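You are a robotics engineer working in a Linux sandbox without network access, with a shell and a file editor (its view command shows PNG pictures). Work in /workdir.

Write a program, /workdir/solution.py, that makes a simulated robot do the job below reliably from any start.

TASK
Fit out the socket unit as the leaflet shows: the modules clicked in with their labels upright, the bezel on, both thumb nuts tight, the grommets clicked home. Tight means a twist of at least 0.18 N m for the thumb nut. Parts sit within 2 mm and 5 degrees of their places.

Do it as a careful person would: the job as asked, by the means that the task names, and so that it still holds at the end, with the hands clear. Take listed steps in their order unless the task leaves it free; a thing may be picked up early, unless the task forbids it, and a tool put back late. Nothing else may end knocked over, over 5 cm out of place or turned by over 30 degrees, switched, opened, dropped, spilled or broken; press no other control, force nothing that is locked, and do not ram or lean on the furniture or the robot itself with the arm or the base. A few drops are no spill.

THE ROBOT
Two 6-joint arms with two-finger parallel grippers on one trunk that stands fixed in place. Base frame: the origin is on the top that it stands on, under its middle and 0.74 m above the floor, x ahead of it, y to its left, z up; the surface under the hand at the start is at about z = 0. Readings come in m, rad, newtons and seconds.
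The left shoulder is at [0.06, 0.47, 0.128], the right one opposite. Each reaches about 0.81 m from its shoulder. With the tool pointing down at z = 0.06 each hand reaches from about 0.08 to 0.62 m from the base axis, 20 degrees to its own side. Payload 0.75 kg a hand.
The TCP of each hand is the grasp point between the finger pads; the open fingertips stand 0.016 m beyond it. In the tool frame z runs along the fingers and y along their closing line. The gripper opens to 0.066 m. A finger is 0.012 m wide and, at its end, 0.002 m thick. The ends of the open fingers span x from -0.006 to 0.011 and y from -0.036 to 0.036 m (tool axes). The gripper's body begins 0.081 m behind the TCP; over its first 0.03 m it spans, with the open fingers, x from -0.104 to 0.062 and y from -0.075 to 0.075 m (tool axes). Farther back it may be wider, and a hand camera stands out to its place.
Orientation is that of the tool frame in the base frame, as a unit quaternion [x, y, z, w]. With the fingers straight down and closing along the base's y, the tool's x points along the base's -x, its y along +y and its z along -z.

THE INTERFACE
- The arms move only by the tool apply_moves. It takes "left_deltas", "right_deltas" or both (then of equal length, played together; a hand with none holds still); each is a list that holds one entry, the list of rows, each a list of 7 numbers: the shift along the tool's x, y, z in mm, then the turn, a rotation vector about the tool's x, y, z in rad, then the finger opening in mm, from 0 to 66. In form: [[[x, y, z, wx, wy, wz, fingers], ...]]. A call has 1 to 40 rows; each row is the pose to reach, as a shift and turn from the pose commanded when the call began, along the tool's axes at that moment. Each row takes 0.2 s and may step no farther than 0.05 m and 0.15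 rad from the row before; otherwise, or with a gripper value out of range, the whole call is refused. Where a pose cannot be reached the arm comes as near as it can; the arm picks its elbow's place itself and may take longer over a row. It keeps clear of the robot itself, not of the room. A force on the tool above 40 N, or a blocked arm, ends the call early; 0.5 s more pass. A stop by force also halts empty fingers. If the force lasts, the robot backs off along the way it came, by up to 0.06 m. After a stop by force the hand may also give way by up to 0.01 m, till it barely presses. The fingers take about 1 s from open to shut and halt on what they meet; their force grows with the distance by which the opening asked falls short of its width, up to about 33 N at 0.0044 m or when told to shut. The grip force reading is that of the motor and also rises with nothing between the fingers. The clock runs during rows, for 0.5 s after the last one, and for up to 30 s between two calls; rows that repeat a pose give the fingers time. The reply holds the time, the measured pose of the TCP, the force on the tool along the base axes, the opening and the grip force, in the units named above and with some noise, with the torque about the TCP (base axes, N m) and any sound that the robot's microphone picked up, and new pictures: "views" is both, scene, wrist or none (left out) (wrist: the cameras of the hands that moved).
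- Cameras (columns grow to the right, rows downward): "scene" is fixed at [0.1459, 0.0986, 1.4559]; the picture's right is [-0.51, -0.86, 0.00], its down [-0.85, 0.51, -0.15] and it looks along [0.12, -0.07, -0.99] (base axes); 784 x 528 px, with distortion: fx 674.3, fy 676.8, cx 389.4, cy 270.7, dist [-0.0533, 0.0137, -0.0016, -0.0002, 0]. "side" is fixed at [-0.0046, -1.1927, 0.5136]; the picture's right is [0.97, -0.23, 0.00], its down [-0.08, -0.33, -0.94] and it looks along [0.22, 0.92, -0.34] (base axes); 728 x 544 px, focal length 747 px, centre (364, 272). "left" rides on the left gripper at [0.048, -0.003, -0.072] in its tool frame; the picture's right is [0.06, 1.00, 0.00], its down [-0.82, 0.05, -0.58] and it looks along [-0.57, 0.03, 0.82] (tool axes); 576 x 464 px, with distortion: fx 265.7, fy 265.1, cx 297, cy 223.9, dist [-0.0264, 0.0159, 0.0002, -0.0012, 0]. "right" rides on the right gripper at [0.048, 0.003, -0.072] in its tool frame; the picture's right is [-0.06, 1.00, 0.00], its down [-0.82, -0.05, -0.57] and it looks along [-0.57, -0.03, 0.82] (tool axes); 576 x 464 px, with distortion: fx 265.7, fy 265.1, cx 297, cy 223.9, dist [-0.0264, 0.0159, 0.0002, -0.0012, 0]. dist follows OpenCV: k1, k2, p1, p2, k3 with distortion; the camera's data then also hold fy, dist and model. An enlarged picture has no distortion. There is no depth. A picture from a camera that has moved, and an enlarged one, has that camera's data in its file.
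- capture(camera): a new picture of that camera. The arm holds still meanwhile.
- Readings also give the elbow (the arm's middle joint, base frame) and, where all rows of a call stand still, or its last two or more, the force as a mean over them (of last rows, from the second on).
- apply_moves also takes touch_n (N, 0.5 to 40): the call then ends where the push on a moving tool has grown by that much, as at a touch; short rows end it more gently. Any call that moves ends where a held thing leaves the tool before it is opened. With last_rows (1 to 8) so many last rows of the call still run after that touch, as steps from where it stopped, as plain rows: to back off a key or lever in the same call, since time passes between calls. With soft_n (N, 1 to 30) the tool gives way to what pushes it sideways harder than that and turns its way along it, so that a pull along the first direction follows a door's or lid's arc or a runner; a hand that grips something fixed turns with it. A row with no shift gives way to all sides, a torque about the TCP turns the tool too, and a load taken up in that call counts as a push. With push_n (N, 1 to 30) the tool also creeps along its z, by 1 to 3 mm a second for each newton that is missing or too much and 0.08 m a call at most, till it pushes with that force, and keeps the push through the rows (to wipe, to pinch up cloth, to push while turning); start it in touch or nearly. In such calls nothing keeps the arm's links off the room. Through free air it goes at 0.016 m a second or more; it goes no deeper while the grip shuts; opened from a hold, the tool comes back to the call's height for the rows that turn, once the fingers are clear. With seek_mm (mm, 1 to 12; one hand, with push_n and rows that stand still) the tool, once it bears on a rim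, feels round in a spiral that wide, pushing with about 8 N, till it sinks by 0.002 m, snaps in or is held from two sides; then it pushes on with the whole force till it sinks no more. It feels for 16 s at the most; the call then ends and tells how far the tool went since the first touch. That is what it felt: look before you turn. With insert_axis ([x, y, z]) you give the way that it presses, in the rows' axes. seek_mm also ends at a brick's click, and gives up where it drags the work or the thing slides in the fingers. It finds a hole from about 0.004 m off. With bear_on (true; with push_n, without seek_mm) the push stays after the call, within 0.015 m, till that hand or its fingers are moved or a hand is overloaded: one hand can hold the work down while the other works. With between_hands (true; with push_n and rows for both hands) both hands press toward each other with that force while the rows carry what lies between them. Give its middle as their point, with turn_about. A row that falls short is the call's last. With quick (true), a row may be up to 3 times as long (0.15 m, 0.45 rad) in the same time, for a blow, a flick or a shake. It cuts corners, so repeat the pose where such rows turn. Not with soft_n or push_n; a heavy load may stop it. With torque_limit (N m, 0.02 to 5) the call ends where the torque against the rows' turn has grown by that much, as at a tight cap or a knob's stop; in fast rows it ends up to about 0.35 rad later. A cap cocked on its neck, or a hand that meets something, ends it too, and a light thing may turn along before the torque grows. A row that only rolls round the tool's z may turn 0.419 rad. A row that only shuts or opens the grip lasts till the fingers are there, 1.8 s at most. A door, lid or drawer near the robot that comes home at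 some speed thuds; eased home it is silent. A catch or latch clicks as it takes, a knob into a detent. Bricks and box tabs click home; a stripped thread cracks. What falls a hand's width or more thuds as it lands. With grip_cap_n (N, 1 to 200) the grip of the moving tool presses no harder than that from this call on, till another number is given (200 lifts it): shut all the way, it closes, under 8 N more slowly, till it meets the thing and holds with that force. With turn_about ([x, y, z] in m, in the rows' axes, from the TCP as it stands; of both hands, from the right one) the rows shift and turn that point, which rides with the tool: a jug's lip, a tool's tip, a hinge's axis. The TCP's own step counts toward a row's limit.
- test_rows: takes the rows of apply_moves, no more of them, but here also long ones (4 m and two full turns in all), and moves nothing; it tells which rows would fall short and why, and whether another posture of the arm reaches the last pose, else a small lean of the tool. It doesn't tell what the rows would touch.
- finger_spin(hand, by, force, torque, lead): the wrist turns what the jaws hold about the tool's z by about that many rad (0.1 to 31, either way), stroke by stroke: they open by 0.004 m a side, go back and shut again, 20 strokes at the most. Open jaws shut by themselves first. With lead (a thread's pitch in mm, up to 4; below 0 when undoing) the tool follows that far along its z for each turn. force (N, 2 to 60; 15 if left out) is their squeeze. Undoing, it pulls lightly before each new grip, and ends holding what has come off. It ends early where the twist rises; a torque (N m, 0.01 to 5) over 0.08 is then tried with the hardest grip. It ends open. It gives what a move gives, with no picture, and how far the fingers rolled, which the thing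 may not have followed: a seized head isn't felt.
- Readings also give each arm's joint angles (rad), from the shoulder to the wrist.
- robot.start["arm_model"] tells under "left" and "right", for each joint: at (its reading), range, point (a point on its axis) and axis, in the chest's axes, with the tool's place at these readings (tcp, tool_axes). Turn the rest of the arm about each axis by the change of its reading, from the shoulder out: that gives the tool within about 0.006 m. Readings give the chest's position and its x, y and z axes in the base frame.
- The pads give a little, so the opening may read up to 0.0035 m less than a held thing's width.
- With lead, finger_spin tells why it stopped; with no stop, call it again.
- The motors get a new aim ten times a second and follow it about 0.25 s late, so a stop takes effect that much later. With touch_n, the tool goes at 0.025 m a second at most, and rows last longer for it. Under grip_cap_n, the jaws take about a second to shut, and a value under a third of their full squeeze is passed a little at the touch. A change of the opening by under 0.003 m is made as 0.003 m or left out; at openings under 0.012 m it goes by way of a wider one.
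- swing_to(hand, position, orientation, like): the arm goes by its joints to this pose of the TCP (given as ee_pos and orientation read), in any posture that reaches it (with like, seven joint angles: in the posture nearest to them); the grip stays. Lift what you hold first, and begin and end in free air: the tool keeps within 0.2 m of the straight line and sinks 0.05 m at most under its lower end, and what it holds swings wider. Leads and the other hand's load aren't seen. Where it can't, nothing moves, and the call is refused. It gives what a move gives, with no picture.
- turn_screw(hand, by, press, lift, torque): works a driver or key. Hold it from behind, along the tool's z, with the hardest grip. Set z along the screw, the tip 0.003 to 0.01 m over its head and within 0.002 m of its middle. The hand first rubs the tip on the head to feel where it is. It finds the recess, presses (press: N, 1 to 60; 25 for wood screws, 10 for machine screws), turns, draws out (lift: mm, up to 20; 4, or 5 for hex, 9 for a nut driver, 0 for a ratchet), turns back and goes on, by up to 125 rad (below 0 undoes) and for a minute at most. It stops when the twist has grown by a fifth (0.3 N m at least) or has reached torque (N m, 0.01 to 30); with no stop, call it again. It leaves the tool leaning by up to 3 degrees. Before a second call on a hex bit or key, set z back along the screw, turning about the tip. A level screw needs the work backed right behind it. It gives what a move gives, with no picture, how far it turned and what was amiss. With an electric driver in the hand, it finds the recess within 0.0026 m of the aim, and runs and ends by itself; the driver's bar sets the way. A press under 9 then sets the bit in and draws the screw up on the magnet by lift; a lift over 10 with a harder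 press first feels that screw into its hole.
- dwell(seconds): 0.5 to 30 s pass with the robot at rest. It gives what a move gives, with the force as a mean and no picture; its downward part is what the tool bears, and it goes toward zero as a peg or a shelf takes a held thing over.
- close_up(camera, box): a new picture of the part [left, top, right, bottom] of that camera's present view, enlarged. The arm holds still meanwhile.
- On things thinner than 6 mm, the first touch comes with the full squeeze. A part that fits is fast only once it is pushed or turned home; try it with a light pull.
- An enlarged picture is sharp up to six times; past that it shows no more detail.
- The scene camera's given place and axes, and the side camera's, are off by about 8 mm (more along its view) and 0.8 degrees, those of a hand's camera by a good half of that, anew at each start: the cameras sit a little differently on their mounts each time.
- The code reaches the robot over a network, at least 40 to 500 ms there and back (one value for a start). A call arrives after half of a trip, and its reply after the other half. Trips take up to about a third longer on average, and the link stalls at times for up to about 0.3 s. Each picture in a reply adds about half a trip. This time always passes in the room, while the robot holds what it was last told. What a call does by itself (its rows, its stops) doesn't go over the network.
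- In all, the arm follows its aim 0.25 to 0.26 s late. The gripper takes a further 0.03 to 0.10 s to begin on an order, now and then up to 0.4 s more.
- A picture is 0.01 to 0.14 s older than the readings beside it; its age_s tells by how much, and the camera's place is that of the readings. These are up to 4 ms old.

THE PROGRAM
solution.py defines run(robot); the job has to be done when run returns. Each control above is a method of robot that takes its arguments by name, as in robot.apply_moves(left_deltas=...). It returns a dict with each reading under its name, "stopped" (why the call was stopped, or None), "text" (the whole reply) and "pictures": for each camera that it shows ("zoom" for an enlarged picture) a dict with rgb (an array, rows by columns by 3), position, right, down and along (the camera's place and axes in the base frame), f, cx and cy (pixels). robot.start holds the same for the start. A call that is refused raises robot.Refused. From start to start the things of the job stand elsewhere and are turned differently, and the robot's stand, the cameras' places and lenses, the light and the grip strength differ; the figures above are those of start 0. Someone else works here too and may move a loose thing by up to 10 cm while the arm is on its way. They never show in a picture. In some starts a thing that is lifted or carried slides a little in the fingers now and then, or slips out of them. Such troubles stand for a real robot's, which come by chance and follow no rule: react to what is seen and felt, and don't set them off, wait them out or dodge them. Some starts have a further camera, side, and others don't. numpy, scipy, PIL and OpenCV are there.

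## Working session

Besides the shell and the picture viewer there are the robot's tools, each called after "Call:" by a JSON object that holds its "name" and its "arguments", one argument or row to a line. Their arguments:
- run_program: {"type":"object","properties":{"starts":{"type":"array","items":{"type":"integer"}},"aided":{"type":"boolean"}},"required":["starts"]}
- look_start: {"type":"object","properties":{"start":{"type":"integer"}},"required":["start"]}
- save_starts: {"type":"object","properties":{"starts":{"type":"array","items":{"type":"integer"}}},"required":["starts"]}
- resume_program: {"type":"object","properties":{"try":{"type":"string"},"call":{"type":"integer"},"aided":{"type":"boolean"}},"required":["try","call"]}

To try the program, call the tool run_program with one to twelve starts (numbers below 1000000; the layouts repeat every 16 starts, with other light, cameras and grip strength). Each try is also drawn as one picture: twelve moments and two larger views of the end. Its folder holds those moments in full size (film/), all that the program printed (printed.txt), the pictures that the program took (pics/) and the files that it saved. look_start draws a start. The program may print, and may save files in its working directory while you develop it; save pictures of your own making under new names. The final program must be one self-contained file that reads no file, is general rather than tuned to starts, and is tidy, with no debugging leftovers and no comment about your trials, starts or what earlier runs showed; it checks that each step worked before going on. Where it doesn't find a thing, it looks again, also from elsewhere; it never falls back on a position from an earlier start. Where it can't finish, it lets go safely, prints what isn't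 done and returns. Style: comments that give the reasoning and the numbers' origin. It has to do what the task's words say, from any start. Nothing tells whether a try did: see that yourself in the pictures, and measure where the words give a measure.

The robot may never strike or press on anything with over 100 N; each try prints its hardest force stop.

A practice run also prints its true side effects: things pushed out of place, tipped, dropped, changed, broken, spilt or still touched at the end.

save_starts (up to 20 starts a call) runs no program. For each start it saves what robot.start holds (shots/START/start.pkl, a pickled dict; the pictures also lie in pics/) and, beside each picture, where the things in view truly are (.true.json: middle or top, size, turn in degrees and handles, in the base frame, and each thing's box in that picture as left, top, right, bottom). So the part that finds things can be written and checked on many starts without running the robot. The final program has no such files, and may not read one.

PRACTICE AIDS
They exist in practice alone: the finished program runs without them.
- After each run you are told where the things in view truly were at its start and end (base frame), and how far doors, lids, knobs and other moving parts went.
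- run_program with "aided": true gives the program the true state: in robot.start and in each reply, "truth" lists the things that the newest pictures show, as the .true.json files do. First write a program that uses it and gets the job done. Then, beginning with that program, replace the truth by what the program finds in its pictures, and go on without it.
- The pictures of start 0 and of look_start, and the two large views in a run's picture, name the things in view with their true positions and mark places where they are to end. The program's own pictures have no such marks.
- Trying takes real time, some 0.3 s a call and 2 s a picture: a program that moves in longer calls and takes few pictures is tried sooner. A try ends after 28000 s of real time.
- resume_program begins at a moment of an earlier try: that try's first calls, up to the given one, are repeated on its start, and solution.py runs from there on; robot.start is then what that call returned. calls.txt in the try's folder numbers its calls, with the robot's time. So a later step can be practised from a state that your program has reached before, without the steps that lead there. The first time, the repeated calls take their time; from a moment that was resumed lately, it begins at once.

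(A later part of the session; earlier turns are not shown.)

```bash
cd /workdir && ls && wc -l src/*.py && cat build.py && cat ed.py && cat exp/devkit.py exp/full.py
```

```text
build.py
dev.py
ed.py
exp
pics
runs
shots
solution.py
src
start0
tmp
tools_mont.py
  176 src/a_geom.py
  322 src/b_see.py
   91 src/c_kin.py
  215 src/d_arm.py
  198 src/e_parts.py
  139 src/f_cal.py
  278 src/g_bench.py
  127 src/h_plan.py
  358 src/i_do.py
   16 src/j_run.py
 1920 total
import glob,sys
src=''.join(open(f).read() for f in sorted(glob.glob('/workdir/src/[a-y]_*.py')))
for f in sys.argv[1:]: src+=open(f).read()
compile(src,'solution.py','exec'); open('/workdir/solution.py','w').write(src); print(len(src.split('\n')),'lines')
def sub(f,*pairs):
    s=open(f).read()
    for a,b in zip(pairs[::2],pairs[1::2]):
        assert a in s,(f,a); s=s.replace(a,b)
    open(f,'w').write(s)
def between(f,a,b,new):
    s=open(f).read(); i=s.index(a); j=s.index(b,i) if b else len(s); open(f,'w').write(s[:i]+new+s[j:])


# ================================================================ development only
import threading, os, sys, time, pickle
np.set_printoptions(precision=2, suppress=True, linewidth=200)
def watchdog(sec):
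    def f():
        threading.Event().wait(sec); print('WATCHDOG', flush=True); os._exit(3)
    threading.Thread(target=f, daemon=True).start()
class Spy:
    """Logs every call."""
    def __init__(s, robot):
        s._r = robot; s.first = s.start = robot.start; s.before = 0; s.Refused = robot.Refused; s.log = []; s.truth = {}; s.note(robot.start); s.t0=time.time(); s.spent={}
    def note(s, r):
        for t in r.get('truth') or []: s.truth.setdefault(t['name'], []); 
        names = {t['name'] for t in r.get('truth') or []}
        s.latest = r.get('truth') or getattr(s, 'latest', [])
    def __getattr__(s, name):
        f = getattr(s._r, name)
        def call(**k):
            t = time.time(); r = f(**k); s.note(r); dt=time.time()-t
            a=s.spent.setdefault(name,[0,0.]); a[0]+=1; a[1]+=dt
            s.log.append((name, k, {a: b for a, b in r.items() if a not in ('pictures',)}, dt)); return r
        return call
def brief(r):
    keep=[l for l in r['text'].split('\n') if not re.match(r'(left|right)[_ ]|chest|t:',l)]
    return ' / '.join(keep)[:600]
def truth_pose_errors(b, truth):
    out=[]
    for th in b.loose():
        if th.pose is None: out.append(th.name[:8]+':LOST'); continue
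        w=th.name.split(); key=w[1] if w[0] in('first','second','blue','yellow') else w[0]
        c=[t for t in truth if key in t['name'] and t['name']!='bezel rest']
        d=min((norm(np.array(t['centre'][:2])-th.middle()[:2]) for t in c),default=-1e-3)
        out.append('%.0f'%(d*1000))
    return ' '.join(out)
def keep(b,name='state.pkl'):
    d=dict(arms=[dict((k,v) for k,v in a.__dict__.items() if k in('offsets','mount','learnt','aim','asked','gains','hold','adrift'))|dict(load=a.load and a.load.name,grasp=a.load and a.load.kind.grasps.index(a.grasp)) for a in b.arms],
           scene=(b.scene.fix,b.scene.gains),things=[dict((k,v) for k,v in t.__dict__.items() if k not in('kind','shape','tried')) for t in [b.housing]+b.parts],
           scenery=[([LEAFLET,CARTON,REST].index(t.kind),t.pose) for t in b.scenery],start=dict(b.robot.first),calls=len(b.robot.log)+b.robot.before)
    pickle.dump(d,open(name,'wb'))
def revive(robot,path,cls):
    d=pickle.load(open(path,'rb')); now=robot.start; robot.start=robot.first=d['start']; robot.before=d['calls']; b=cls(robot)
    for t,v in zip([b.housing]+b.parts,d['things']): t.__dict__.update(v)
    r=robot.dwell(seconds=.5) if hasattr(robot,'_r') else None
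    for a,v in zip(b.arms,d['arms']):
        a.__dict__.update(v); a.load=next((p for p in b.parts if p.name==v['load']),None)
        if a.load: a.grasp=a.load.kind.grasps[v.get('grasp') or 0]
        if r: a.read(r)
        if a.asked>1: a.asked*=MM
    b.scene.fix,b.scene.gains=d['scene']
    for k,p in d['scenery']: t=Thing('scenery',[LEAFLET,CARTON,REST][k]); t.pose=p; b.scenery.append(t)
    b.housing.shape=b.assembly()
    return b

DBG=dict(n=0,on=True,loud=False)
def snap(view,shape,T,label,others=(),size=320):
    DBG['n']+=1
    v=view.around(carry(T,shape.middle),norm(shape.corners-shape.middle).max()+.005,1e9); sc=size/max(v.rgb.shape)
    im=cv2.resize((255*(v.rgb[...,::-1]/255.)**.7).astype('u1'),None,fx=sc,fy=sc,interpolation=cv2.INTER_AREA if sc<1 else cv2.INTER_CUBIC)
    for u in v.project(carry(T,shape.points[v.shows(shape,T,shape.points,others)])): cv2.circle(im,tuple(np.round(((u+.5)*sc-.5)*8).astype(int).tolist()),7,(0,0,255),-1,cv2.LINE_AA,3)
    cv2.putText(im,'%d %s'%(DBG['n'],label),(2,14),0,.45,(255,255,255)); cv2.imwrite('dbg%03d.jpg'%DBG['n'],im)
_refine,_fit_near=refine,fit_near
def refine(views,shape,T,doubt,expected=None,others=(),*a,**k):
    fit=_refine(views,shape,T,doubt,expected,others,*a,**k); who=sys._getframe(1).f_code.co_name
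    if who not in('fit_near','sight_housing','survey','track','<genexpr>','<listcomp>') and DBG['on']:
        snap(views[0],shape,fit.pose,'%s %.2f'%(who,fit.support),others)
        if DBG['loud']: print('   ',DBG['n'],who,'%.2f'%fit.support,gap(T,fit.pose)*np.r_[[1000]*3,[57.3]*3])
    return fit
_track=track
def track(view,shape,T,doubt,others=(),starts=()):
    fit=_track(view,shape,T,doubt,others,starts); who=sys._getframe(1).f_code.co_name
    if DBG['on']: snap(view,shape,fit.pose,'%s %.2f'%(who,fit.support),others)
    if DBG['loud']: print('   ',DBG['n'],who,'%.2f'%fit.support,gap(T,fit.pose)*np.r_[[1000]*3,[57.3]*3])
    return fit
def fit_near(view,thing,poses,radius,others):
    r=_fit_near(view,thing,poses,radius,others); who=sys._getframe(1).f_code.co_name
    if who not in('undisturbed','<genexpr>','spot') or (who=='undisturbed' and r[0]<SURE):
        snap(view,thing.shape,r[1],'%s %.2f'%(who,r[0]),others)
        if DBG['loud']: print('   ',DBG['n'],who,thing.name,'%.2f'%r[0],gap(thing.pose,r[1])*np.r_[[1000]*3,[57.3]*3])
    return r
def sound(r):
    return ' '.join(l for l in r['text'].split('\n') if not re.match(r'(left|right)[_ ]|chest|t:|truth|picture',l))[:300]

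_out=[]
def P(*a):
    if not _out: _out.append(open('out.txt','w'))
    print(*[round(x,4) if isinstance(x,float) else x for x in a],file=_out[0],flush=True)
def print(*a,_p=print,**k):
    if 'file' in k or not DBG.get('quiet'): return _p(*a,**k)
    P(*a)
_run=run
_fit=Fitter.fit
_survey=Fitter.survey
def stamp(b): return 'call %d t=%.0f wall=%.0f cpu=%.0f'%(len(b.robot.log)+b.robot.before,max(a.reply['t'] for a in b.arms),time.time()-b.robot.t0,time.process_time())
def survey(b):
    _survey(b); P('== survey',stamp(b),[[round(float(m),1) for m in v] for v in b.misses.values()],[t.name for t in b.loose() if t.pose is None],len(b.scenery)); keep(b,'state_s.pkl')
def fit(b,part):
    _fit(b,part); P('==',part.name,part.fitted,stamp(b)); keep(b,'state%d.pkl'%b.parts.index(part))
Fitter.survey,Fitter.fit=survey,fit
def print(*a,_p=print,**k):
    if 'file' not in k and not str(a[0]).startswith(' '): DBG['quiet']=False; _p(*a,flush=True); DBG['quiet']=True
    return _p(*a,**k)
def run(robot):
    watchdog(5400); robot=Spy(robot); DBG['quiet']=DBG['loud']=True
    try: _run(robot)
    finally: pickle.dump(robot.log,open('log.pkl','wb'))
```

```bash
cd /workdir && cat src/a_geom.py src/b_see.py
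```

```text
import collections
import contextlib
import copy
import functools
import itertools
import math
import re

import cv2
import numpy as np
from scipy.spatial import ConvexHull
from scipy.spatial.transform import Rotation

MM = 1e-3
DEG = np.pi / 180
X, Y, Z = np.eye(3)


# ---------------------------------------------------------------- poses (4 x 4, metres)

def turn(vector):
    """The pose that only turns, by a rotation vector."""
    T = np.eye(4)
    T[:3, :3] = Rotation.from_rotvec(vector).as_matrix()
    return T


def shift(x, y=None, z=None):
    """The pose that only shifts, by a vector or by three numbers."""
    T = np.eye(4)
    T[:3, 3] = x if y is None else (x, y, z)
    return T


def inv(T):
    out = np.eye(4)
    out[:3, :3] = T[:3, :3].T
    out[:3, 3] = -T[:3, :3].T @ T[:3, 3]
    return out


def carry(T, points):
    return points @ T[:3, :3].T + T[:3, 3]


def rotvec(T):
    return Rotation.from_matrix(T[:3, :3]).as_rotvec()


def gap(A, B):
    """The shift and the turn (base axes) that lead from pose A to pose B."""
    return np.r_[B[:3, 3] - A[:3, 3], rotvec(B @ inv(A))]


def nudge(T, step):
    """T shifted by step[:3] and turned about its own origin by step[3:] (base axes)."""
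    out = turn(step[3:]) @ T
    out[:3, 3] = T[:3, 3] + step[:3]
    return out


def norm(v):
    return np.linalg.norm(v, axis=-1)


def raised(T, height):
    return shift(0, 0, height) @ T


def heading(T):
    return np.arctan2(T[1, 0], T[0, 0])


def level(T, z):
    """T stood level at height z, with its heading kept."""
    return shift(T[0, 3], T[1, 3], z) @ turn(Z * heading(T))


DOWN = turn(Y * np.pi)      # fingers straight down, closing along y


# ---------------------------------------------------------------- shapes

def slab(size_x, size_y, z0, z1, x=0.0, y=0.0):
    """Corners of a box, from millimetres: the lower ring, then the upper one."""
    ring = np.array([(-1, -1), (1, -1), (1, 1), (-1, 1)]) * (size_x / 2, size_y / 2) + (x, y)
    return np.array([(*p, z) for z in (z0, z1) for p in ring]) * MM


def drum(diameter, z0, z1, x=0.0, y=0.0, sides=24):
    """Corners of an upright cylinder, likewise."""
    a = np.arange(sides) * 2 * np.pi / sides
    ring = np.c_[np.cos(a), np.sin(a)] * diameter / 2 / np.cos(np.pi / sides) + (x, y)
    return np.array([(*p, z) for z in (z0, z1) for p in ring]) * MM


def rim(prism):
    """The edges round the top of a slab or drum."""
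    top = prism[len(prism) // 2:]
    return list(zip(top, np.roll(top, -1, axis=0)))


def edges_of(prism):
    """All its edges; a drum has no upright ones."""
    n = len(prism) // 2
    return rim(prism) + rim(prism[::-1]) + (list(zip(prism[:n], prism[n:])) if n == 4 else [])


def planes_of(corners):
    """A convex solid as its faces' planes: normal and offset, positive outside."""
    return np.unique(np.round(ConvexHull(corners).equations, 6), axis=0)


def placed(T, solids):
    back = inv(T)
    return [planes @ back for planes in solids]


def distance(points, planes):
    """How far points lie outside a convex solid (too little, off its corners)."""
    return (points @ planes[:, :3].T + planes[:, 3]).max(axis=-1)


def spread(segments, step):
    """Points along segments, about one step apart, each with its stretch of the segment."""
    points, stretches = [], []
    for a, b in segments:
        n = max(1, round(norm(b - a) / step))
        points += [a + (b - a) * (i + 0.5) / n for i in range(n)]
        stretches += [(b - a) / n] * n
    return np.array(points), np.array(stretches)


def skin(corners, step):
    """Points on the faces of a convex solid, about one step apart and clear of its edges."""
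    hull, points = ConvexHull(corners), []
    for plane in planes_of(corners):
        face = hull.points[np.abs(hull.points @ plane[:3] + plane[3]) < 1e-5]
        middle = face.mean(axis=0)
        sides = face[1:] - face[0]
        u = sides[norm(sides).argmin()] / norm(sides).min()
        axes = np.array([u, np.cross(plane[:3], u)])
        sizes = np.ptp((face - middle) @ axes.T, axis=0)
        counts = np.maximum(np.round(sizes / step), 1).astype(int)
        grid = itertools.product(*((np.arange(n) + 0.5) / n - 0.5 for n in counts))
        points += [middle + (np.array(cell) * sizes) @ axes for cell in grid]
    points = np.array(points)
    return points[distance(points, planes_of(corners)) < 1e-5]


def outline(corners, step):
    """Points all over a slab or drum: its corners, its edges and its faces."""
    return np.vstack([corners, spread(edges_of(corners), step)[0], skin(corners, 1.5 * step)])


class Shape:
    """A thing as the cameras and the hands meet it: convex solids, edges, coloured faces."""

    def __init__(self, prisms, edges, paint=(), step=3 * MM):
        self.prisms, self.corners = list(prisms), np.vstack(prisms)
        self.solids = [planes_of(p) for p in prisms]
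        self.points, self.stretches = spread(edges, step)
        self.paint = list(paint)            # pairs of a colour's name and points that have it
        self.middle = (self.corners.min(axis=0) + self.corners.max(axis=0)) / 2

    def joined(self, part, T):
        """This shape with another one fixed to it at T; edges that are buried drop out."""
        both = copy.copy(self)
        both.prisms = self.prisms + [carry(T, p) for p in part.prisms]
        both.solids = self.solids + placed(T, part.solids)
        points = np.vstack([self.points, carry(T, part.points)])
        stretches = np.vstack([self.stretches, part.stretches @ T[:3, :3].T])
        bare = np.min([distance(points, planes) for planes in both.solids], axis=0) > -0.5 * MM
        both.points, both.stretches = points[bare], stretches[bare]
        both.paint = self.paint + [(name, carry(T, spots)) for name, spots in part.paint]
        return both


# ---------------------------------------------------------------- pictures

class View:
    """One picture, with the best known pose of its camera and the solids that block its sight."""

    def __init__(self, picture, camera_pose=None, blockers=(), gains=1.0):
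        self.rgb = np.clip(picture["rgb"] * np.float32(gains), 0, 255).astype(np.uint8)
        self.focal = np.array([picture["f"], picture.get("fy", picture["f"])], float)
        self.centre = np.array([picture["cx"], picture["cy"]], float) - 0.5     # to pixel middles
        self.lens = np.array(picture.get("dist", np.zeros(5)), float)
        self.pose = given_pose(picture) if camera_pose is None else camera_pose
        self.blockers = list(blockers)

    def project(self, points):
        c = carry(inv(self.pose), points)
        depth = np.maximum(c[..., 2], 1e-3)
        x, y = c[..., 0] / depth, c[..., 1] / depth
        r2 = np.minimum(x * x + y * y, 3.0)
        k1, k2, p1, p2 = self.lens[:4]
        radial = 1 + r2 * (k1 + k2 * r2)
        bent = np.stack([x * radial + 2 * p1 * x * y + p2 * (r2 + 2 * x * x),
                         y * radial + p1 * (r2 + 2 * y * y) + 2 * p2 * x * y], axis=-1)
        return bent * self.focal + self.centre

    def depth(self, points):
        return (points - self.pose[:3, 3]) @ self.pose[:3, 2]

    def scale(self, point):
        """Pixels a metre at that point."""
        return self.focal[0] / max(self.depth(point), 0.02)

    def margin(self, points):
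        """How many pixels inside the picture points lie."""
        uv = self.project(points)
        inside = np.minimum(uv, np.array(self.rgb.shape[1::-1]) - 1 - uv).min(axis=-1)
        return np.where(self.depth(points) > 0.02, inside, -1e3)

    def clear(self, points, solids, slack):
        """Which points no solid hides; the solids count as smaller by slack."""
        seen = np.ones(len(points), bool)
        rays = self.pose[:3, 3] - points
        for planes in solids:
            start = points @ planes[:, :3].T + planes[:, 3] + slack
            rate = rays @ planes[:, :3].T
            cross = -start / np.where(np.abs(rate) < 1e-12, 1e-12, rate)
            enter = np.where(rate < -1e-12, cross, 0).max(axis=1)
            leave = np.where(rate > -1e-12, cross, 1).min(axis=1)
            seen &= enter >= leave
        return seen

    def hides(self, planes, point, radius):
        """Whether a solid may hide anything within a radius of a point."""
        return not self.clear(point[None], [planes], -radius)[0]

    def faces(self, shape, T, points):
        """Which points of a shape at pose T aren't hidden by the shape itself."""
        return self.clear(carry(T, points), placed(T, shape.solids), 0.15 * MM)

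    def open_to(self, points, others=()):
        """Which points lie in the picture, and behind nothing else."""
        return (self.margin(points) > 3) & self.clear(points, [*self.blockers, *others], -0.7 * MM)

    def shows(self, shape, T, points, others=()):
        return self.faces(shape, T, points) & self.open_to(carry(T, points), others)

    def around(self, point, radius, scale):
        """The part within a radius of a point, shrunk to at most that many pixels a metre."""
        size = np.array(self.rgb.shape[1::-1])
        middle, reach = self.project(point), 1.25 * radius * self.scale(point) + 6
        low = np.clip(np.floor(middle - reach), 0, size - 16).astype(int)
        high = np.clip(np.ceil(middle + reach), low + 16, size).astype(int)
        new = np.maximum(np.round((high - low) * min(1.0, scale / self.scale(point))), 8).astype(int)
        part = copy.copy(self)
        part.rgb = cv2.resize(self.rgb[low[1]:high[1], low[0]:high[0]], tuple(map(int, new)),
                              interpolation=cv2.INTER_AREA)
        factor = new / (high - low)
        part.focal, part.centre = self.focal * factor, (self.centre - low + 0.5) * factor - 0.5
        return part

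    def tones(self):
        """Logarithmic brightness, so that an edge is as strong in shade as in light."""
        return np.log(self.rgb.astype(np.float32) + 20)

    def trace(self, T, points, stretches):
        """Edge points in the picture: place, unit normal and half of the stretch that each stands for."""
        uv = self.project(carry(T, points))
        half = self.project(carry(T, points + stretches / 2)) - uv
        along = half / (norm(half)[:, None] + 1e-9)
        return uv, along[:, ::-1] * (-1, 1), half


def given_pose(picture):
    axes = np.array([picture["right"], picture["down"], picture["along"]], float).T
    T = shift(np.array(picture["position"], float))
    T[:3, :3] = Rotation.from_matrix(axes).as_matrix()
    return T


def sample(image, uv):
    flat = uv.reshape(len(uv), -1, 2).astype(np.float32)
    values = cv2.remap(image, flat, None, cv2.INTER_LINEAR, borderMode=cv2.BORDER_REPLICATE)
    return values.reshape(*uv.shape[:-1], -1)


def edge_candidates(tones, uv, normal, half, reach):
    """The four strongest edges across each edge point: offsets (px) and strengths (0 to 1)."""
    across = np.arange(-np.ceil(reach) - 2, np.ceil(reach) + 2.1, 0.5)
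    along = half * np.maximum(1, 2.5 / (norm(half) + 1e-9))[:, None]
    grid = (uv[:, None, None] + np.linspace(-1, 1, 9)[:, None, None] * along[:, None, None]
            + across[:, None] * normal[:, None, None])
    profile = sample(tones, grid).mean(axis=1)
    slope = norm(profile[:, 4:] - profile[:, :-4])
    slope = (slope[:, :-2] + 2 * slope[:, 1:-1] + slope[:, 2:]) / 4
    before, here, after = slope[:, :-2], slope[:, 1:-1], slope[:, 2:]
    offset = across[4:-4] + 0.25 * (before - after) / np.minimum(before - 2 * here + after, -1e-9)
    # Most of a profile crosses no edge, so its lower slopes tell the picture's grain.
    grain = 0.015 + 1.5 * np.percentile(slope, 25)
    strength = np.where((here > before) & (here >= after), np.maximum(here - grain, 0), 0)
    best = np.argsort(-strength, axis=1)[:, :4]
    strength = np.take_along_axis(strength, best, axis=1)
    return np.take_along_axis(offset, best, axis=1), strength / (strength + 0.12)


class Fit:
    """A fitted pose, the share of its edges that was found, and the fit's information matrix."""

    def __init__(self, pose, support=0.0, information=None):
        self.pose, self.support, self.information = pose, support, information


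def refine(views, shape, T, doubt, expected=None, others=(), widths=(1.2 * MM, 0.6 * MM, 0.3 * MM, 0.2 * MM)):
    """Lay the shape's edges on those of the pictures, from a pose that is about right.

    Each edge point weighs the picture's edges near it, within widths that narrow from round to
    round. doubt (a 6 x 6 covariance, as in gap) tells how far the pose may leave the expected one.
    """
    expected = T if expected is None else expected
    stiffness = np.linalg.inv(doubt)
    tones = [view.tones() for view in views]
    support, information = 0.0, np.zeros((6, 6))
    for width in widths:
        found = []
        for view, image in zip(views, tones):
            seen = view.shows(shape, T, shape.points, others)
            if seen.sum() < 8:
                continue
            points = shape.points[seen]
            uv, normal, half = view.trace(T, points, shape.stretches[seen])
            scale = view.scale(carry(T, shape.middle))
            sigma = max(width * scale, 0.65)
            # Bevels and blur bias whole edges alike, so many points tell little more than 30.
            error = np.hypot(0.25, 0.12 * MM * scale) * np.sqrt(max(1, len(points) / 30))
            found.append((view, points, uv, normal, sigma, error,
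                          *edge_candidates(image, uv, normal, half, 3 * sigma)))
        if not found:
            return Fit(T, 0.0, information)
        for _ in range(3):
            information, pull, shares = np.zeros((6, 6)), np.zeros(6), []
            for view, points, uv, normal, sigma, error, offset, strength in found:
                world = carry(T, points)
                now = view.project(world)
                slope = np.stack([((view.project(world + 1e-5 * axis) - now) * normal).sum(axis=1) / 1e-5
                                  for axis in (X, Y, Z)], axis=1)
                J = np.c_[slope, np.cross(world - T[:3, 3], slope)] / error
                miss = offset - ((now - uv) * normal).sum(axis=1)[:, None]
                weight = strength * np.exp(-0.5 * (miss / sigma) ** 2)
                weight /= weight.sum(axis=1, keepdims=True) + 0.15
                shares.append(weight.sum(axis=1))
                information += J.T @ (J * shares[-1][:, None])
                pull += J.T @ (weight * miss).sum(axis=1) / error
            T = nudge(T, np.linalg.solve(information + stiffness, pull + stiffness @ gap(T, expected)))
        support = np.concatenate(shares).mean()
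    return Fit(T, support, information)


def track(view, shape, T, doubt, others=(), starts=()):
    """Fit a shape that has probably stayed at T; starts are other poses from which to try.

    A wide search can be led astray by edges behind the thing, so it has to fit clearly better.
    """
    close = refine([view], shape, T, doubt, None, others, np.array([0.5, 0.3, 0.2, 0.2]) * MM)
    wide = max((refine([view], shape, start, doubt, start, others, np.geomspace(2, 0.2, 5) * MM)
                for start in [T, *(starts if close.support < 0.6 else ())]), key=lambda fit: fit.support)
    return wide if wide.support > close.support + 0.04 else close


def doubt(shifts, turns, frame=np.eye(4)):
    """A covariance from standard deviations in mm and degrees, along the axes of a frame."""
    axes = np.kron(np.eye(2), frame[:3, :3])
    return axes @ np.diag(np.r_[np.multiply(shifts, MM), np.multiply(turns, DEG)] ** 2) @ axes.T


def edge_maps(view):
    """For eight directions, how clearly each pixel lies on or beside an edge that faces that way."""
    tones = cv2.GaussianBlur(view.tones(), (0, 0), 0.8)
    gx, gy = (cv2.Sobel(tones, cv2.CV_32F, *d) / 8 for d in ((1, 0), (0, 1)))
    xx, xy, yy = (cv2.blur((a * b).sum(axis=2), (3, 3)) for a, b in ((gx, gx), (gx, gy), (gy, gy)))
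    maps = []
    for angle in np.arange(8) * np.pi / 8:
        c, s = np.float32(np.cos(angle)), np.float32(np.sin(angle))
        across = np.maximum(c * c * xx + 2 * c * s * xy + s * s * yy, 0)
        strength = np.maximum(np.sqrt(across) - 1.5 * np.sqrt(np.maximum(xx + yy - across, 0)), 0)
        maps.append(strength / (strength + 0.04))
    return maps


# Colours as log(red / green) and log(blue / green), measured on the parts; light hardly changes them.
HUES = {"green": (-0.58, -0.45), "orange": (0.47, -0.70), "purple": (0.26, 0.47), "blue": (-0.38, 0.44),
        "yellow": (0.14, -1.15), "pink": (0.40, 0.10), "red": (1.12, -0.15), "brass": (0.21, -0.92),
        "card": (0.25, -0.45), "wood": (0.22, -0.38)}
WOOD = np.array([96, 74, 46.5])     # the table's red, green and blue in a usual picture


def colour_map(rgb, name):
    """How well each pixel has one of the HUES, or is "grey", or a "dark" or "light" grey (0 to 1)."""
    tones = np.log(rgb.astype(np.float32) + 12)
    a, b = tones[..., 0] - tones[..., 1], tones[..., 2] - tones[..., 1]
    if name in HUES:
        x, y = HUES[name]
        along, across = (a * x + b * y) / (x * x + y * y), (a * y - b * x) / math.hypot(x, y)
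        return np.exp(-0.5 * (((along - 1) / 0.22) ** 2 + (across / 0.12) ** 2))
    grey = np.exp(-0.5 * (a * a + (b + 0.02) ** 2) / 0.14 ** 2)
    # The mean tone is about 4.0 on a module's body, 4.35 on the housing and 4.9 on the bezel.
    side = {"grey": 1, "dark": (4.6 - tones.mean(axis=-1)) / 0.35, "light": (tones.mean(axis=-1) - 4.35) / 0.35}
    return grey * np.clip(side[name], 0, 1)


def search(view, shape, poses, radius, others=(), scale=1200.0, alone=False):
    """Try each pose at every shift within a radius; gives (score, pose) for each, the best first.

    The score (0 to 1) is the geometric mean of the shares of edges met, of faces that have their
    colours and, for a thing alone on the table, of bare wood round it. What is hidden counts as 0.3.
    """
    middle = carry(poses[0], shape.middle)
    part = view.around(middle, radius + norm(shape.corners - shape.middle).max() * 1.3, scale)
    reach = int(np.ceil(radius * part.scale(middle)))
    rim_width = 2 + 2 * MM * part.scale(middle)
    maps = dict(enumerate(edge_maps(part)))
    maps.update({name: colour_map(cv2.blur(part.rgb, (3, 3)), name) for name in {"wood", *dict(shape.paint)}})
    side = 2 * reach + 1
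    windows = {key: np.lib.stride_tricks.sliding_window_view(np.pad(image, reach, constant_values=0.1),
                                                             (side, side))
               for key, image in maps.items()}

    def total(key, uv):
        column, row = np.clip(np.round(uv).astype(int), 0, np.array(part.rgb.shape[1::-1]) - 1).T
        return windows[key][row, column].sum(axis=0)

    results = []
    for T in poses:
        facing = part.faces(shape, T, shape.points)
        seen = facing & part.open_to(carry(T, shape.points), others)
        if seen.sum() < 12:
            continue
        uv, normal, _ = part.trace(T, shape.points[seen], shape.stretches[seen])
        way = np.round(np.arctan2(normal[:, 1], normal[:, 0]) / (np.pi / 8)).astype(int) % 8
        terms = [(1, sum(total(k, uv[way == k]) for k in range(8)) / len(uv))]
        for name, points in shape.paint:
            points = points[part.shows(shape, T, points, others)]
            if len(points):
                terms.append((min(1, len(points) / 12), total(name, part.project(carry(T, points))) / len(points)))
        if alone:
            terms.append((1, total("wood", halo(part.project(carry(T, shape.corners)), rim_width)) / 32))
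        score = np.exp(sum(w * np.log(share + 0.01) for w, share in terms) / sum(w for w, _ in terms))
        score = 0.3 + (score - 0.3) * min(seen.sum() / min(facing.sum(), 130), 1)
        row, column = np.unravel_index(score.argmax(), score.shape)
        # The shift in the picture is taken as a shift across the table.
        spot = carry(T, shape.middle)
        here = part.project(spot)
        slope = np.stack([part.project(spot + MM * axis) - here for axis in (X, Y)], axis=1) / MM
        step = np.linalg.solve(slope.T @ slope + 1e3 * np.eye(2), slope.T @ (column - reach, row - reach))
        results.append((float(score[row, column]), shift(*step, 0) @ T))
    return sorted(results, key=lambda result: -result[0])


def halo(uv, width):
    """32 points that lie that far outside the outline of some points in a picture."""
    ring = cv2.convexHull(uv.astype(np.float32))[:, 0].astype(float)
    sides = np.roll(ring, -1, axis=0) - ring
    lengths = norm(sides) + 1e-9
    way = (np.arange(32) + 0.5) / 32 * lengths.sum()
    k = np.searchsorted(np.cumsum(lengths), way)
    along = sides[k] / lengths[k, None]
    return ring[k] + along * (way - np.cumsum(lengths)[k] + lengths[k])[:, None] + width * along[:, ::-1] * (1, -1)


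class Camera:
    """The scene camera. Its given pose is off by some 8 mm and 0.8 degrees, which `fix` makes good."""

    def __init__(self, robot, name):
        self.robot, self.name = robot, name
        self.first = robot.start["pictures"][name]
        self.fix = np.eye(4)
        # Each camera has its own cast and brightness; the table's wood, which all see at first, evens them out.
        pixels = self.first["rgb"].reshape(-1, 3).astype(float)
        wood = pixels[(pixels[:, 0] > 1.2 * pixels[:, 2]) & (pixels[:, 1] > 25)]
        self.gains = np.clip(WOOD / np.median(wood, axis=0), 0.6, 1.5) if len(wood) > 1000 else 1.0

    def frame(self):
        """What the whole picture would take in now."""
        return View(self.first, self.fix @ given_pose(self.first))

    def view(self, picture):
        return View(picture, self.fix @ given_pose(picture), gains=self.gains)

    def look(self, points=None):
        """A new picture: the whole one, or the enlarged part that holds these points."""
        if points is None:
            return self.view(self.robot.capture(camera=self.name)["pictures"][self.name])
        size = np.array(self.first["rgb"].shape[1::-1])
        uv = np.clip(self.frame().project(points), 0, size)
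        low, high = uv.min(axis=0), uv.max(axis=0)
        half = size / 2 * np.clip(((high - low) / size).max(), 1 / 6, 1)
        middle = np.clip((low + high) / 2, half, size - half)
        box = [int(round(v)) for v in (*(middle - half), *(middle + half))]
        return self.view(self.robot.close_up(camera=self.name, box=box)["pictures"]["zoom"])


def cube(middle, reach):
    return middle + reach * np.array(list(itertools.product((-1, 1), repeat=3)))
```

```bash
cd /workdir && cat src/c_kin.py src/d_arm.py
```

```text
# ---------------------------------------------------------------- the arms' kinematics

def about(axis, angle):
    """Rotation matrices about the x, y or z axis (0, 1, 2), for one angle or many."""
    c, s = np.cos(angle), np.sin(angle)
    R = np.zeros(np.shape(angle) + (3, 3))
    i, j = (axis + 1) % 3, (axis + 2) % 3
    R[..., axis, axis] = 1
    R[..., i, i], R[..., i, j], R[..., j, i], R[..., j, j] = c, -s, s, c
    return R


class Chain:
    """The six turning joints of an arm: waist, shoulder, elbow, forearm roll, wrist bend, wrist roll.

    Both arms are alike but for the sense in which three joints are read. The links' lengths are
    those between the joint axes of robot.start["arm_model"].
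    """
    UPPER = np.array([0.06, 0.0, 0.3])      # shoulder to elbow, with the shoulder at 0
    FORE, HAND = 0.3, 0.2                   # elbow to wrist, wrist to TCP
    TOOL = about(1, np.pi / 2)              # the tool's z runs along the hand's link

    def __init__(self, model, chest):
        joints = [0, 1, 3, 4, 5, 6]
        self.sense = np.where([1, 0, 0, 1, 0, 1], np.sign(model["axis"][0][2]), 1.0)
        self.limits = np.sort(np.array(model["range"])[joints] * self.sense[:, None], axis=1)
        self.shoulder = np.array(model["point"][1]) + np.round(chest, 3)

    def forward(self, q):
        """The tool's pose, and a point and the direction of each joint's axis."""
        waist = about(2, q[..., 0])
        upper = waist @ about(1, q[..., 1])
        fore = upper @ about(1, q[..., 2] - np.pi / 2)
        rolled = fore @ about(0, q[..., 3])
        bent = rolled @ about(1, q[..., 4])
        elbow = self.shoulder + upper @ self.UPPER
        wrist = elbow + self.FORE * fore[..., 0]
        T = np.zeros(q.shape[:-1] + (4, 4))
        T[..., :3, :3] = bent @ about(0, q[..., 5]) @ self.TOOL
        T[..., :3, 3], T[..., 3, 3] = wrist + self.HAND * bent[..., 0], 1
        shoulder = np.broadcast_to(self.shoulder, elbow.shape)
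        points = np.stack([shoulder, shoulder, elbow, wrist, wrist, wrist], axis=-2)
        axes = np.stack([waist[..., 2], waist[..., 1], upper[..., 1],
                         fore[..., 0], rolled[..., 1], bent[..., 0]], axis=-2)
        return T, points, axes

    def pose(self, q):
        return self.forward(q)[0]

    def inverse(self, T):
        """Joint angles for one pose or many, elbow up and wrist bent down; out of reach, stretched."""
        R = T[..., :3, :3] @ self.TOOL.T
        wrist = T[..., :3, 3] - self.HAND * R[..., 0] - self.shoulder
        upper, span = norm(self.UPPER), norm(wrist)
        kink = np.arctan2(self.UPPER[0], self.UPPER[2])

        def corner(a, b, c):
            return np.arccos(np.clip((a * a + b * b - c * c) / (2 * a * b), -1, 1))

        waist = np.arctan2(wrist[..., 1], wrist[..., 0])
        shoulder = np.arccos(wrist[..., 2] / span) - corner(upper, span, self.FORE) - kink
        elbow = np.pi - corner(upper, self.FORE, span) + kink
        M = np.swapaxes(about(2, waist) @ about(1, shoulder + elbow - np.pi / 2), -1, -2) @ R
        return np.stack([waist, shoulder, elbow, np.arctan2(M[..., 1, 0], -M[..., 2, 0]),
                         np.arccos(np.clip(M[..., 0, 0], -1, 1)),
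                         np.arctan2(M[..., 0, 1], M[..., 0, 2])], axis=-1)

    def jacobian(self, q):
        T, points, axes = self.forward(q)
        return np.c_[np.cross(axes, T[:3, 3] - points), axes].T


def way_between(start, goal):
    """Joint angles on the straight way between two postures, in steps that one row can take."""
    span = np.abs(goal - start)
    count = int(np.ceil(max(span @ (0.6, 0.6, 0.45, 0.2, 0.2, 0) / 0.04, span.sum() / 0.115, 1)))
    return start + (goal - start) * np.linspace(0, 1, count + 1)[1:, None]


def least_squares(residual, count, rounds=4):
    """Gauss-Newton from zero; residuals beyond three standard deviations count less and less."""
    x = np.zeros(count)
    for k in range(rounds):
        r = residual(x)
        if k < 2:
            J = np.stack([(residual(x + step) - r) / 1e-6 for step in 1e-6 * np.eye(count)], axis=1)
        weight = 1 / (1 + (r / 3) ** 2) if k > 1 else np.ones(len(r))
        x -= np.linalg.solve(J.T @ (J * weight[:, None]), J.T @ (weight * r))
    return x


# ---------------------------------------------------------------- moving an arm

# The hand cameras' poses in the tool frame, as the robot reckons them.
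MOUNTS = {"left": shift(0.0475, -0.0029, -0.0716) @ turn([-0.4900, -0.4616, 1.4595]),
          "right": shift(0.0475, 0.0029, -0.0716) @ turn([-0.4685, -0.4981, 1.5747])}
TIP = 16 * MM               # the fingertips stand this far beyond the TCP
WIDE = 66 * MM              # the gripper's full opening


# Behind the fingers (tool frame, mm): their rail, the camera, the bracket opposite it, the wrist.
HAND_BODY = [slab(56, 152, -115, -80), slab(32, 44, -110, -60, 46), slab(96, 48, -155, -80, -69),
             drum(80, -230, -110, sides=8)]


def finger_prisms(opening):
    """The two wedge-shaped fingers in the tool frame."""
    finger = np.vstack([slab(56, 24, -62, -44, 0, 15), slab(13, 3, 16, 16, 0, 1.5)[:4]]) + Y * opening / 2
    return [finger, finger * (1, -1, 1)]


class Mishap(Exception):
    """A step didn't go as planned; the part in hand has to be seen to afresh."""


class Arm(Camera):
    """One arm: where its tool truly is, and moves that allow for its sag and friction.

    The true joint angles are the read ones plus offsets, which calibrate() finds. A joint comes to
    rest at aim + sag - band when it was moving up, and at aim + sag + band when it was moving down.
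    """
    STIFFNESS = np.array([43, 265, 227, 35, 50, 10])        # N m a radian, from the readings under load

    def __init__(self, robot, name):
        super().__init__(robot, name)
        self.chain = Chain(robot.start["arm_model"][name], robot.start["chest position"])
        self.offsets, self.mount = np.zeros(6), MOUNTS[name]
        self.learnt = np.zeros((2, 6))          # what is to be added to the usual sag and band
        self.clicks = 0                         # how many have been heard during its moves
        self.read(robot.start)
        self.aim, self.asked = self.q, WIDE
        self.adrift = True                      # whether the commanded pose is known only roughly
        self.load = self.grasp = self.hold = None       # what it holds, how, and its pose in the tool frame

    def read(self, reply):
        T = shift(np.array(reply[self.name + "_ee_pos"], float))
        T[:3, :3] = Rotation.from_quat(reply[self.name + "_orientation"]).as_matrix()
        self.q = self.chain.inverse(T)
        self.opening = reply[self.name + "_gripper_width"]
        self.force = np.array(reply[self.name + "_contact_force"], float)
        self.twist = -T[:3, 2] @ reply[self.name + "_moment"]       # what resists a clockwise roll
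        self.reply, self.clicks = reply, self.clicks + ("snap" in reply["text"])

    @property
    def pose(self):
        return self.chain.pose(self.q + self.offsets)

    def joints(self, T):
        return (self.chain.inverse(T) - self.offsets + np.pi) % (2 * np.pi) - np.pi

    def play(self, q):
        """Sag and band (rad); both grow with the lever that the arm's weight has about each joint."""
        T, points, axes = self.chain.forward(q)
        weights = np.array([[0, 0, 0], [.35, .35, .3], [0, .6, .4], [0, 0, 1], [0, 0, 1], [0, 0, 0]])
        lever = np.cross(weights @ [points[2], points[4], T[:3, 3]] - points, axes)[:, 2]
        usual = np.array([lever * (0, 50, 42, 33, 20, 0), (2.5, 4.5, 3, 3, 3.5, 3.5) + np.abs(lever) * (0, 25, 20, 10, 0, 0)])
        return usual / 1000 + self.learnt

    def learn(self, sense):
        """After a move through free air, the joints that moved tell their sag and their friction."""
        sag, band = self.play(self.q)
        miss = (self.q - (self.aim + sag - sense * band)) * np.abs(sense)
        self.learnt = np.clip(self.learnt + (0.35 * miss, -0.2 * miss * sense), [[-0.012], [-0.003]], [[0.012], [0.005]])

    def send(self, aims, opening=None, **options):
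        """Command these joint angles one after another, in as many rows and calls as that takes."""
        self.asked = self.asked if opening is None else opening
        stops = [self.aim, *aims]
        aims = np.vstack([way_between(a, b) for a, b in zip(stops, stops[1:])])
        for batch in np.array_split(aims, np.ceil(len(aims) / 24)):     # 24 rows turn by less than half a turn
            steps = inv(self.chain.pose(self.aim)) @ self.chain.pose(batch)
            self.play_rows([(*step[:3, 3] / MM, *rotvec(step)) for step in steps], batch[-1], **options)

    def play_rows(self, rows, aim, **options):
        rows = [[float(v) for v in (*row, self.asked / MM)] for row in rows]
        self.note(self.robot.apply_moves(**{self.name + "_deltas": [rows]}, **options), aim)

    def note(self, reply, aim):
        """Take in the reply to a move. After a stop, the robot holds the arm where it has got to."""
        self.read(reply)
        self.aim = aim
        if reply["stopped"]:
            self.lose_aim()
            raise Mishap(f"the {self.name} arm was stopped: {reply['stopped']}")

    def lose_aim(self):
        self.aim, self.adrift = self.q - self.play(self.q)[0], True

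    def roll(self, angle, **options):
        """Turn the wrist alone to that angle, in the long rows that are allowed for this."""
        by = angle - self.aim[5]
        angles = np.linspace(0, by, 2 + int(abs(by) / 0.41))[1:]
        self.play_rows([(0, 0, 0, 0, 0, a) for a in angles], np.r_[self.aim[:5], angle], **options)

    def seek(self):
        """Let the robot feel round for a hole under the load; the height tells whether it found one."""
        with contextlib.suppress(Mishap):
            self.grip(0, rows=2, push_n=6, seek_mm=4, insert_axis=(-self.chain.pose(self.aim)[2, :3]).tolist())
        self.lose_aim()

    def follow(self, goals, free=True, **options):
        """Lead the joints through these angles; each is aimed past its goal by its friction."""
        last, aims, sense = self.q, [], np.zeros(6)
        for goal in goals:
            moves = np.abs(goal - last) > 0.7e-3
            sense = np.where(moves, np.sign(goal - last), sense)
            last = np.where(moves, goal, last)
            sag, band = self.play(goal)
            aims.append(goal - sag + sense * band)
        self.send(aims, **options)
        if free and not self.adrift:
            if np.abs(self.q - goals[-1]).max() > 0.1:
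                self.lose_aim()
                raise Mishap(f"the {self.name} arm fell short of its goal")
            self.learn(sense)

    def line(self, T, step=30 * MM, **options):
        """A straight move of the tool."""
        start = self.pose
        way = gap(start, T)
        count = int(np.ceil(max(norm(way[:3]) / step, norm(way[3:]) / (3.3 * step), 1)))
        goals = np.array([self.joints(nudge(start, way * (k + 1) / count)) for k in range(count)])
        low, high = self.chain.limits.T
        if np.abs(np.diff([self.q, *goals], axis=0)).max() > 1 or (np.clip(goals[-1], low, high) != goals[-1]).any():
            raise Mishap(f"the {self.name} arm's joints don't allow that move")
        self.follow(goals, **options)

    def settle(self, T, within):
        """Correct until it is that close to its place.

        The joints step by 1.5 mrad, which is up to 0.8 mm for the large ones. So the last bit is
        left to the wrist, whose short lever gives fine steps for a tilt too slight to matter.
        """
        for _ in range(6):
            if self.miss(T) < within:
                break
            goal = self.joints(T)
            if self.miss(T) < 2 * MM and abs(gap(self.pose, T)[2]) < 1.5 * MM:
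                _, points, axes = self.chain.forward(self.q + self.offsets)
                corners = carry(self.pose, self.corners())
                levers = np.stack([(np.cross(axes[k], corners - points[k]) * (1, 1, 0.2)).ravel() for k in (3, 4, 5)])
                goal = self.q + np.r_[0, 0, 0, np.linalg.lstsq(levers.T, self.misses(T).ravel(), rcond=None)[0]]
            self.follow([goal])
        return self.miss(T)

    def bear(self, T, force):
        """Push the fingertips straight down with some newtons, the tool being held up at about T.

        A deeper aim alone would also bend the wrist, whose side force jams a part in its hole.
        """
        q = self.joints(T)
        _, points, axes = self.chain.forward(q + self.offsets)
        bend = force * np.cross(carry(T, Z * TIP) - points, axes)[:, 2] / self.STIFFNESS
        sag, band = self.play(q)
        aim = q - sag + bend + band * np.tanh(bend / band)
        self.send(np.linspace(self.aim, aim, 6)[1:])

    def corners(self):
        """The corners of the load, or else round the fingertips, in the tool frame."""
        return carry(self.hold, self.load.shape.corners) if self.load else cube(Z * TIP, 0.012)

    def misses(self, T):
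        """How far each of them is from where it would be with the tool at T; height matters less."""
        return (carry(T, self.corners()) - carry(self.pose, self.corners())) * (1, 1, 0.2)

    def miss(self, T):
        return norm(self.misses(T)).max()

    def swing(self, q):
        """A long move by the joints; it also makes the commanded pose known again after a stop."""
        sense = np.sign(q - self.q) * (np.abs(q - self.q) > 0.02)
        sag, band = self.play(q)
        aim = q - sag + sense * band
        T = self.chain.pose(aim)
        self.note(self.robot.swing_to(hand=self.name, position=T[:3, 3].tolist(),
                                      orientation=Rotation.from_matrix(T[:3, :3]).as_quat().tolist(),
                                      like=np.insert(aim * self.chain.sense, 2, 0.0).tolist()), aim)
        self.adrift = False

    def grip(self, opening, rows=1, **options):
        """Set the fingers' opening (m) with the arm at rest."""
        self.send([self.aim] * rows, min(opening, WIDE), **options)

    def holds(self):
        """Whether the shut fingers stand as far apart as the load is wide; the pads give by up to 3.5 mm."""
        return -5 * MM < self.opening - self.grasp.width < 2.5 * MM

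    def frame(self):
        return View(self.first, self.pose @ self.mount)

    def view(self, picture):
        """A picture of this hand's camera, placed by the calibrated arm."""
        q = self.chain.inverse(given_pose(picture) @ inv(MOUNTS[self.name]))
        tool = self.chain.pose(q + self.offsets)
        view = View(picture, tool @ self.mount, placed(tool, map(planes_of, finger_prisms(self.opening))), self.gains)
        view.q, view.tool = q, tool
        return view

    def shadow(self):
        """Solids that hold the whole arm with room to spare, for what it may hide."""
        T, joints, _ = self.chain.forward(self.q + self.offsets)
        links = [np.vstack([cube(joints[k], 0.06), cube(joints[k + 1], 0.06)]) for k in (1, 2)]
        hand = carry(T, np.vstack([*HAND_BODY, *finger_prisms(0.07)]) * (1.15, 1.15, 1))
        return [planes_of(corners) for corners in (*links, hand)]
```

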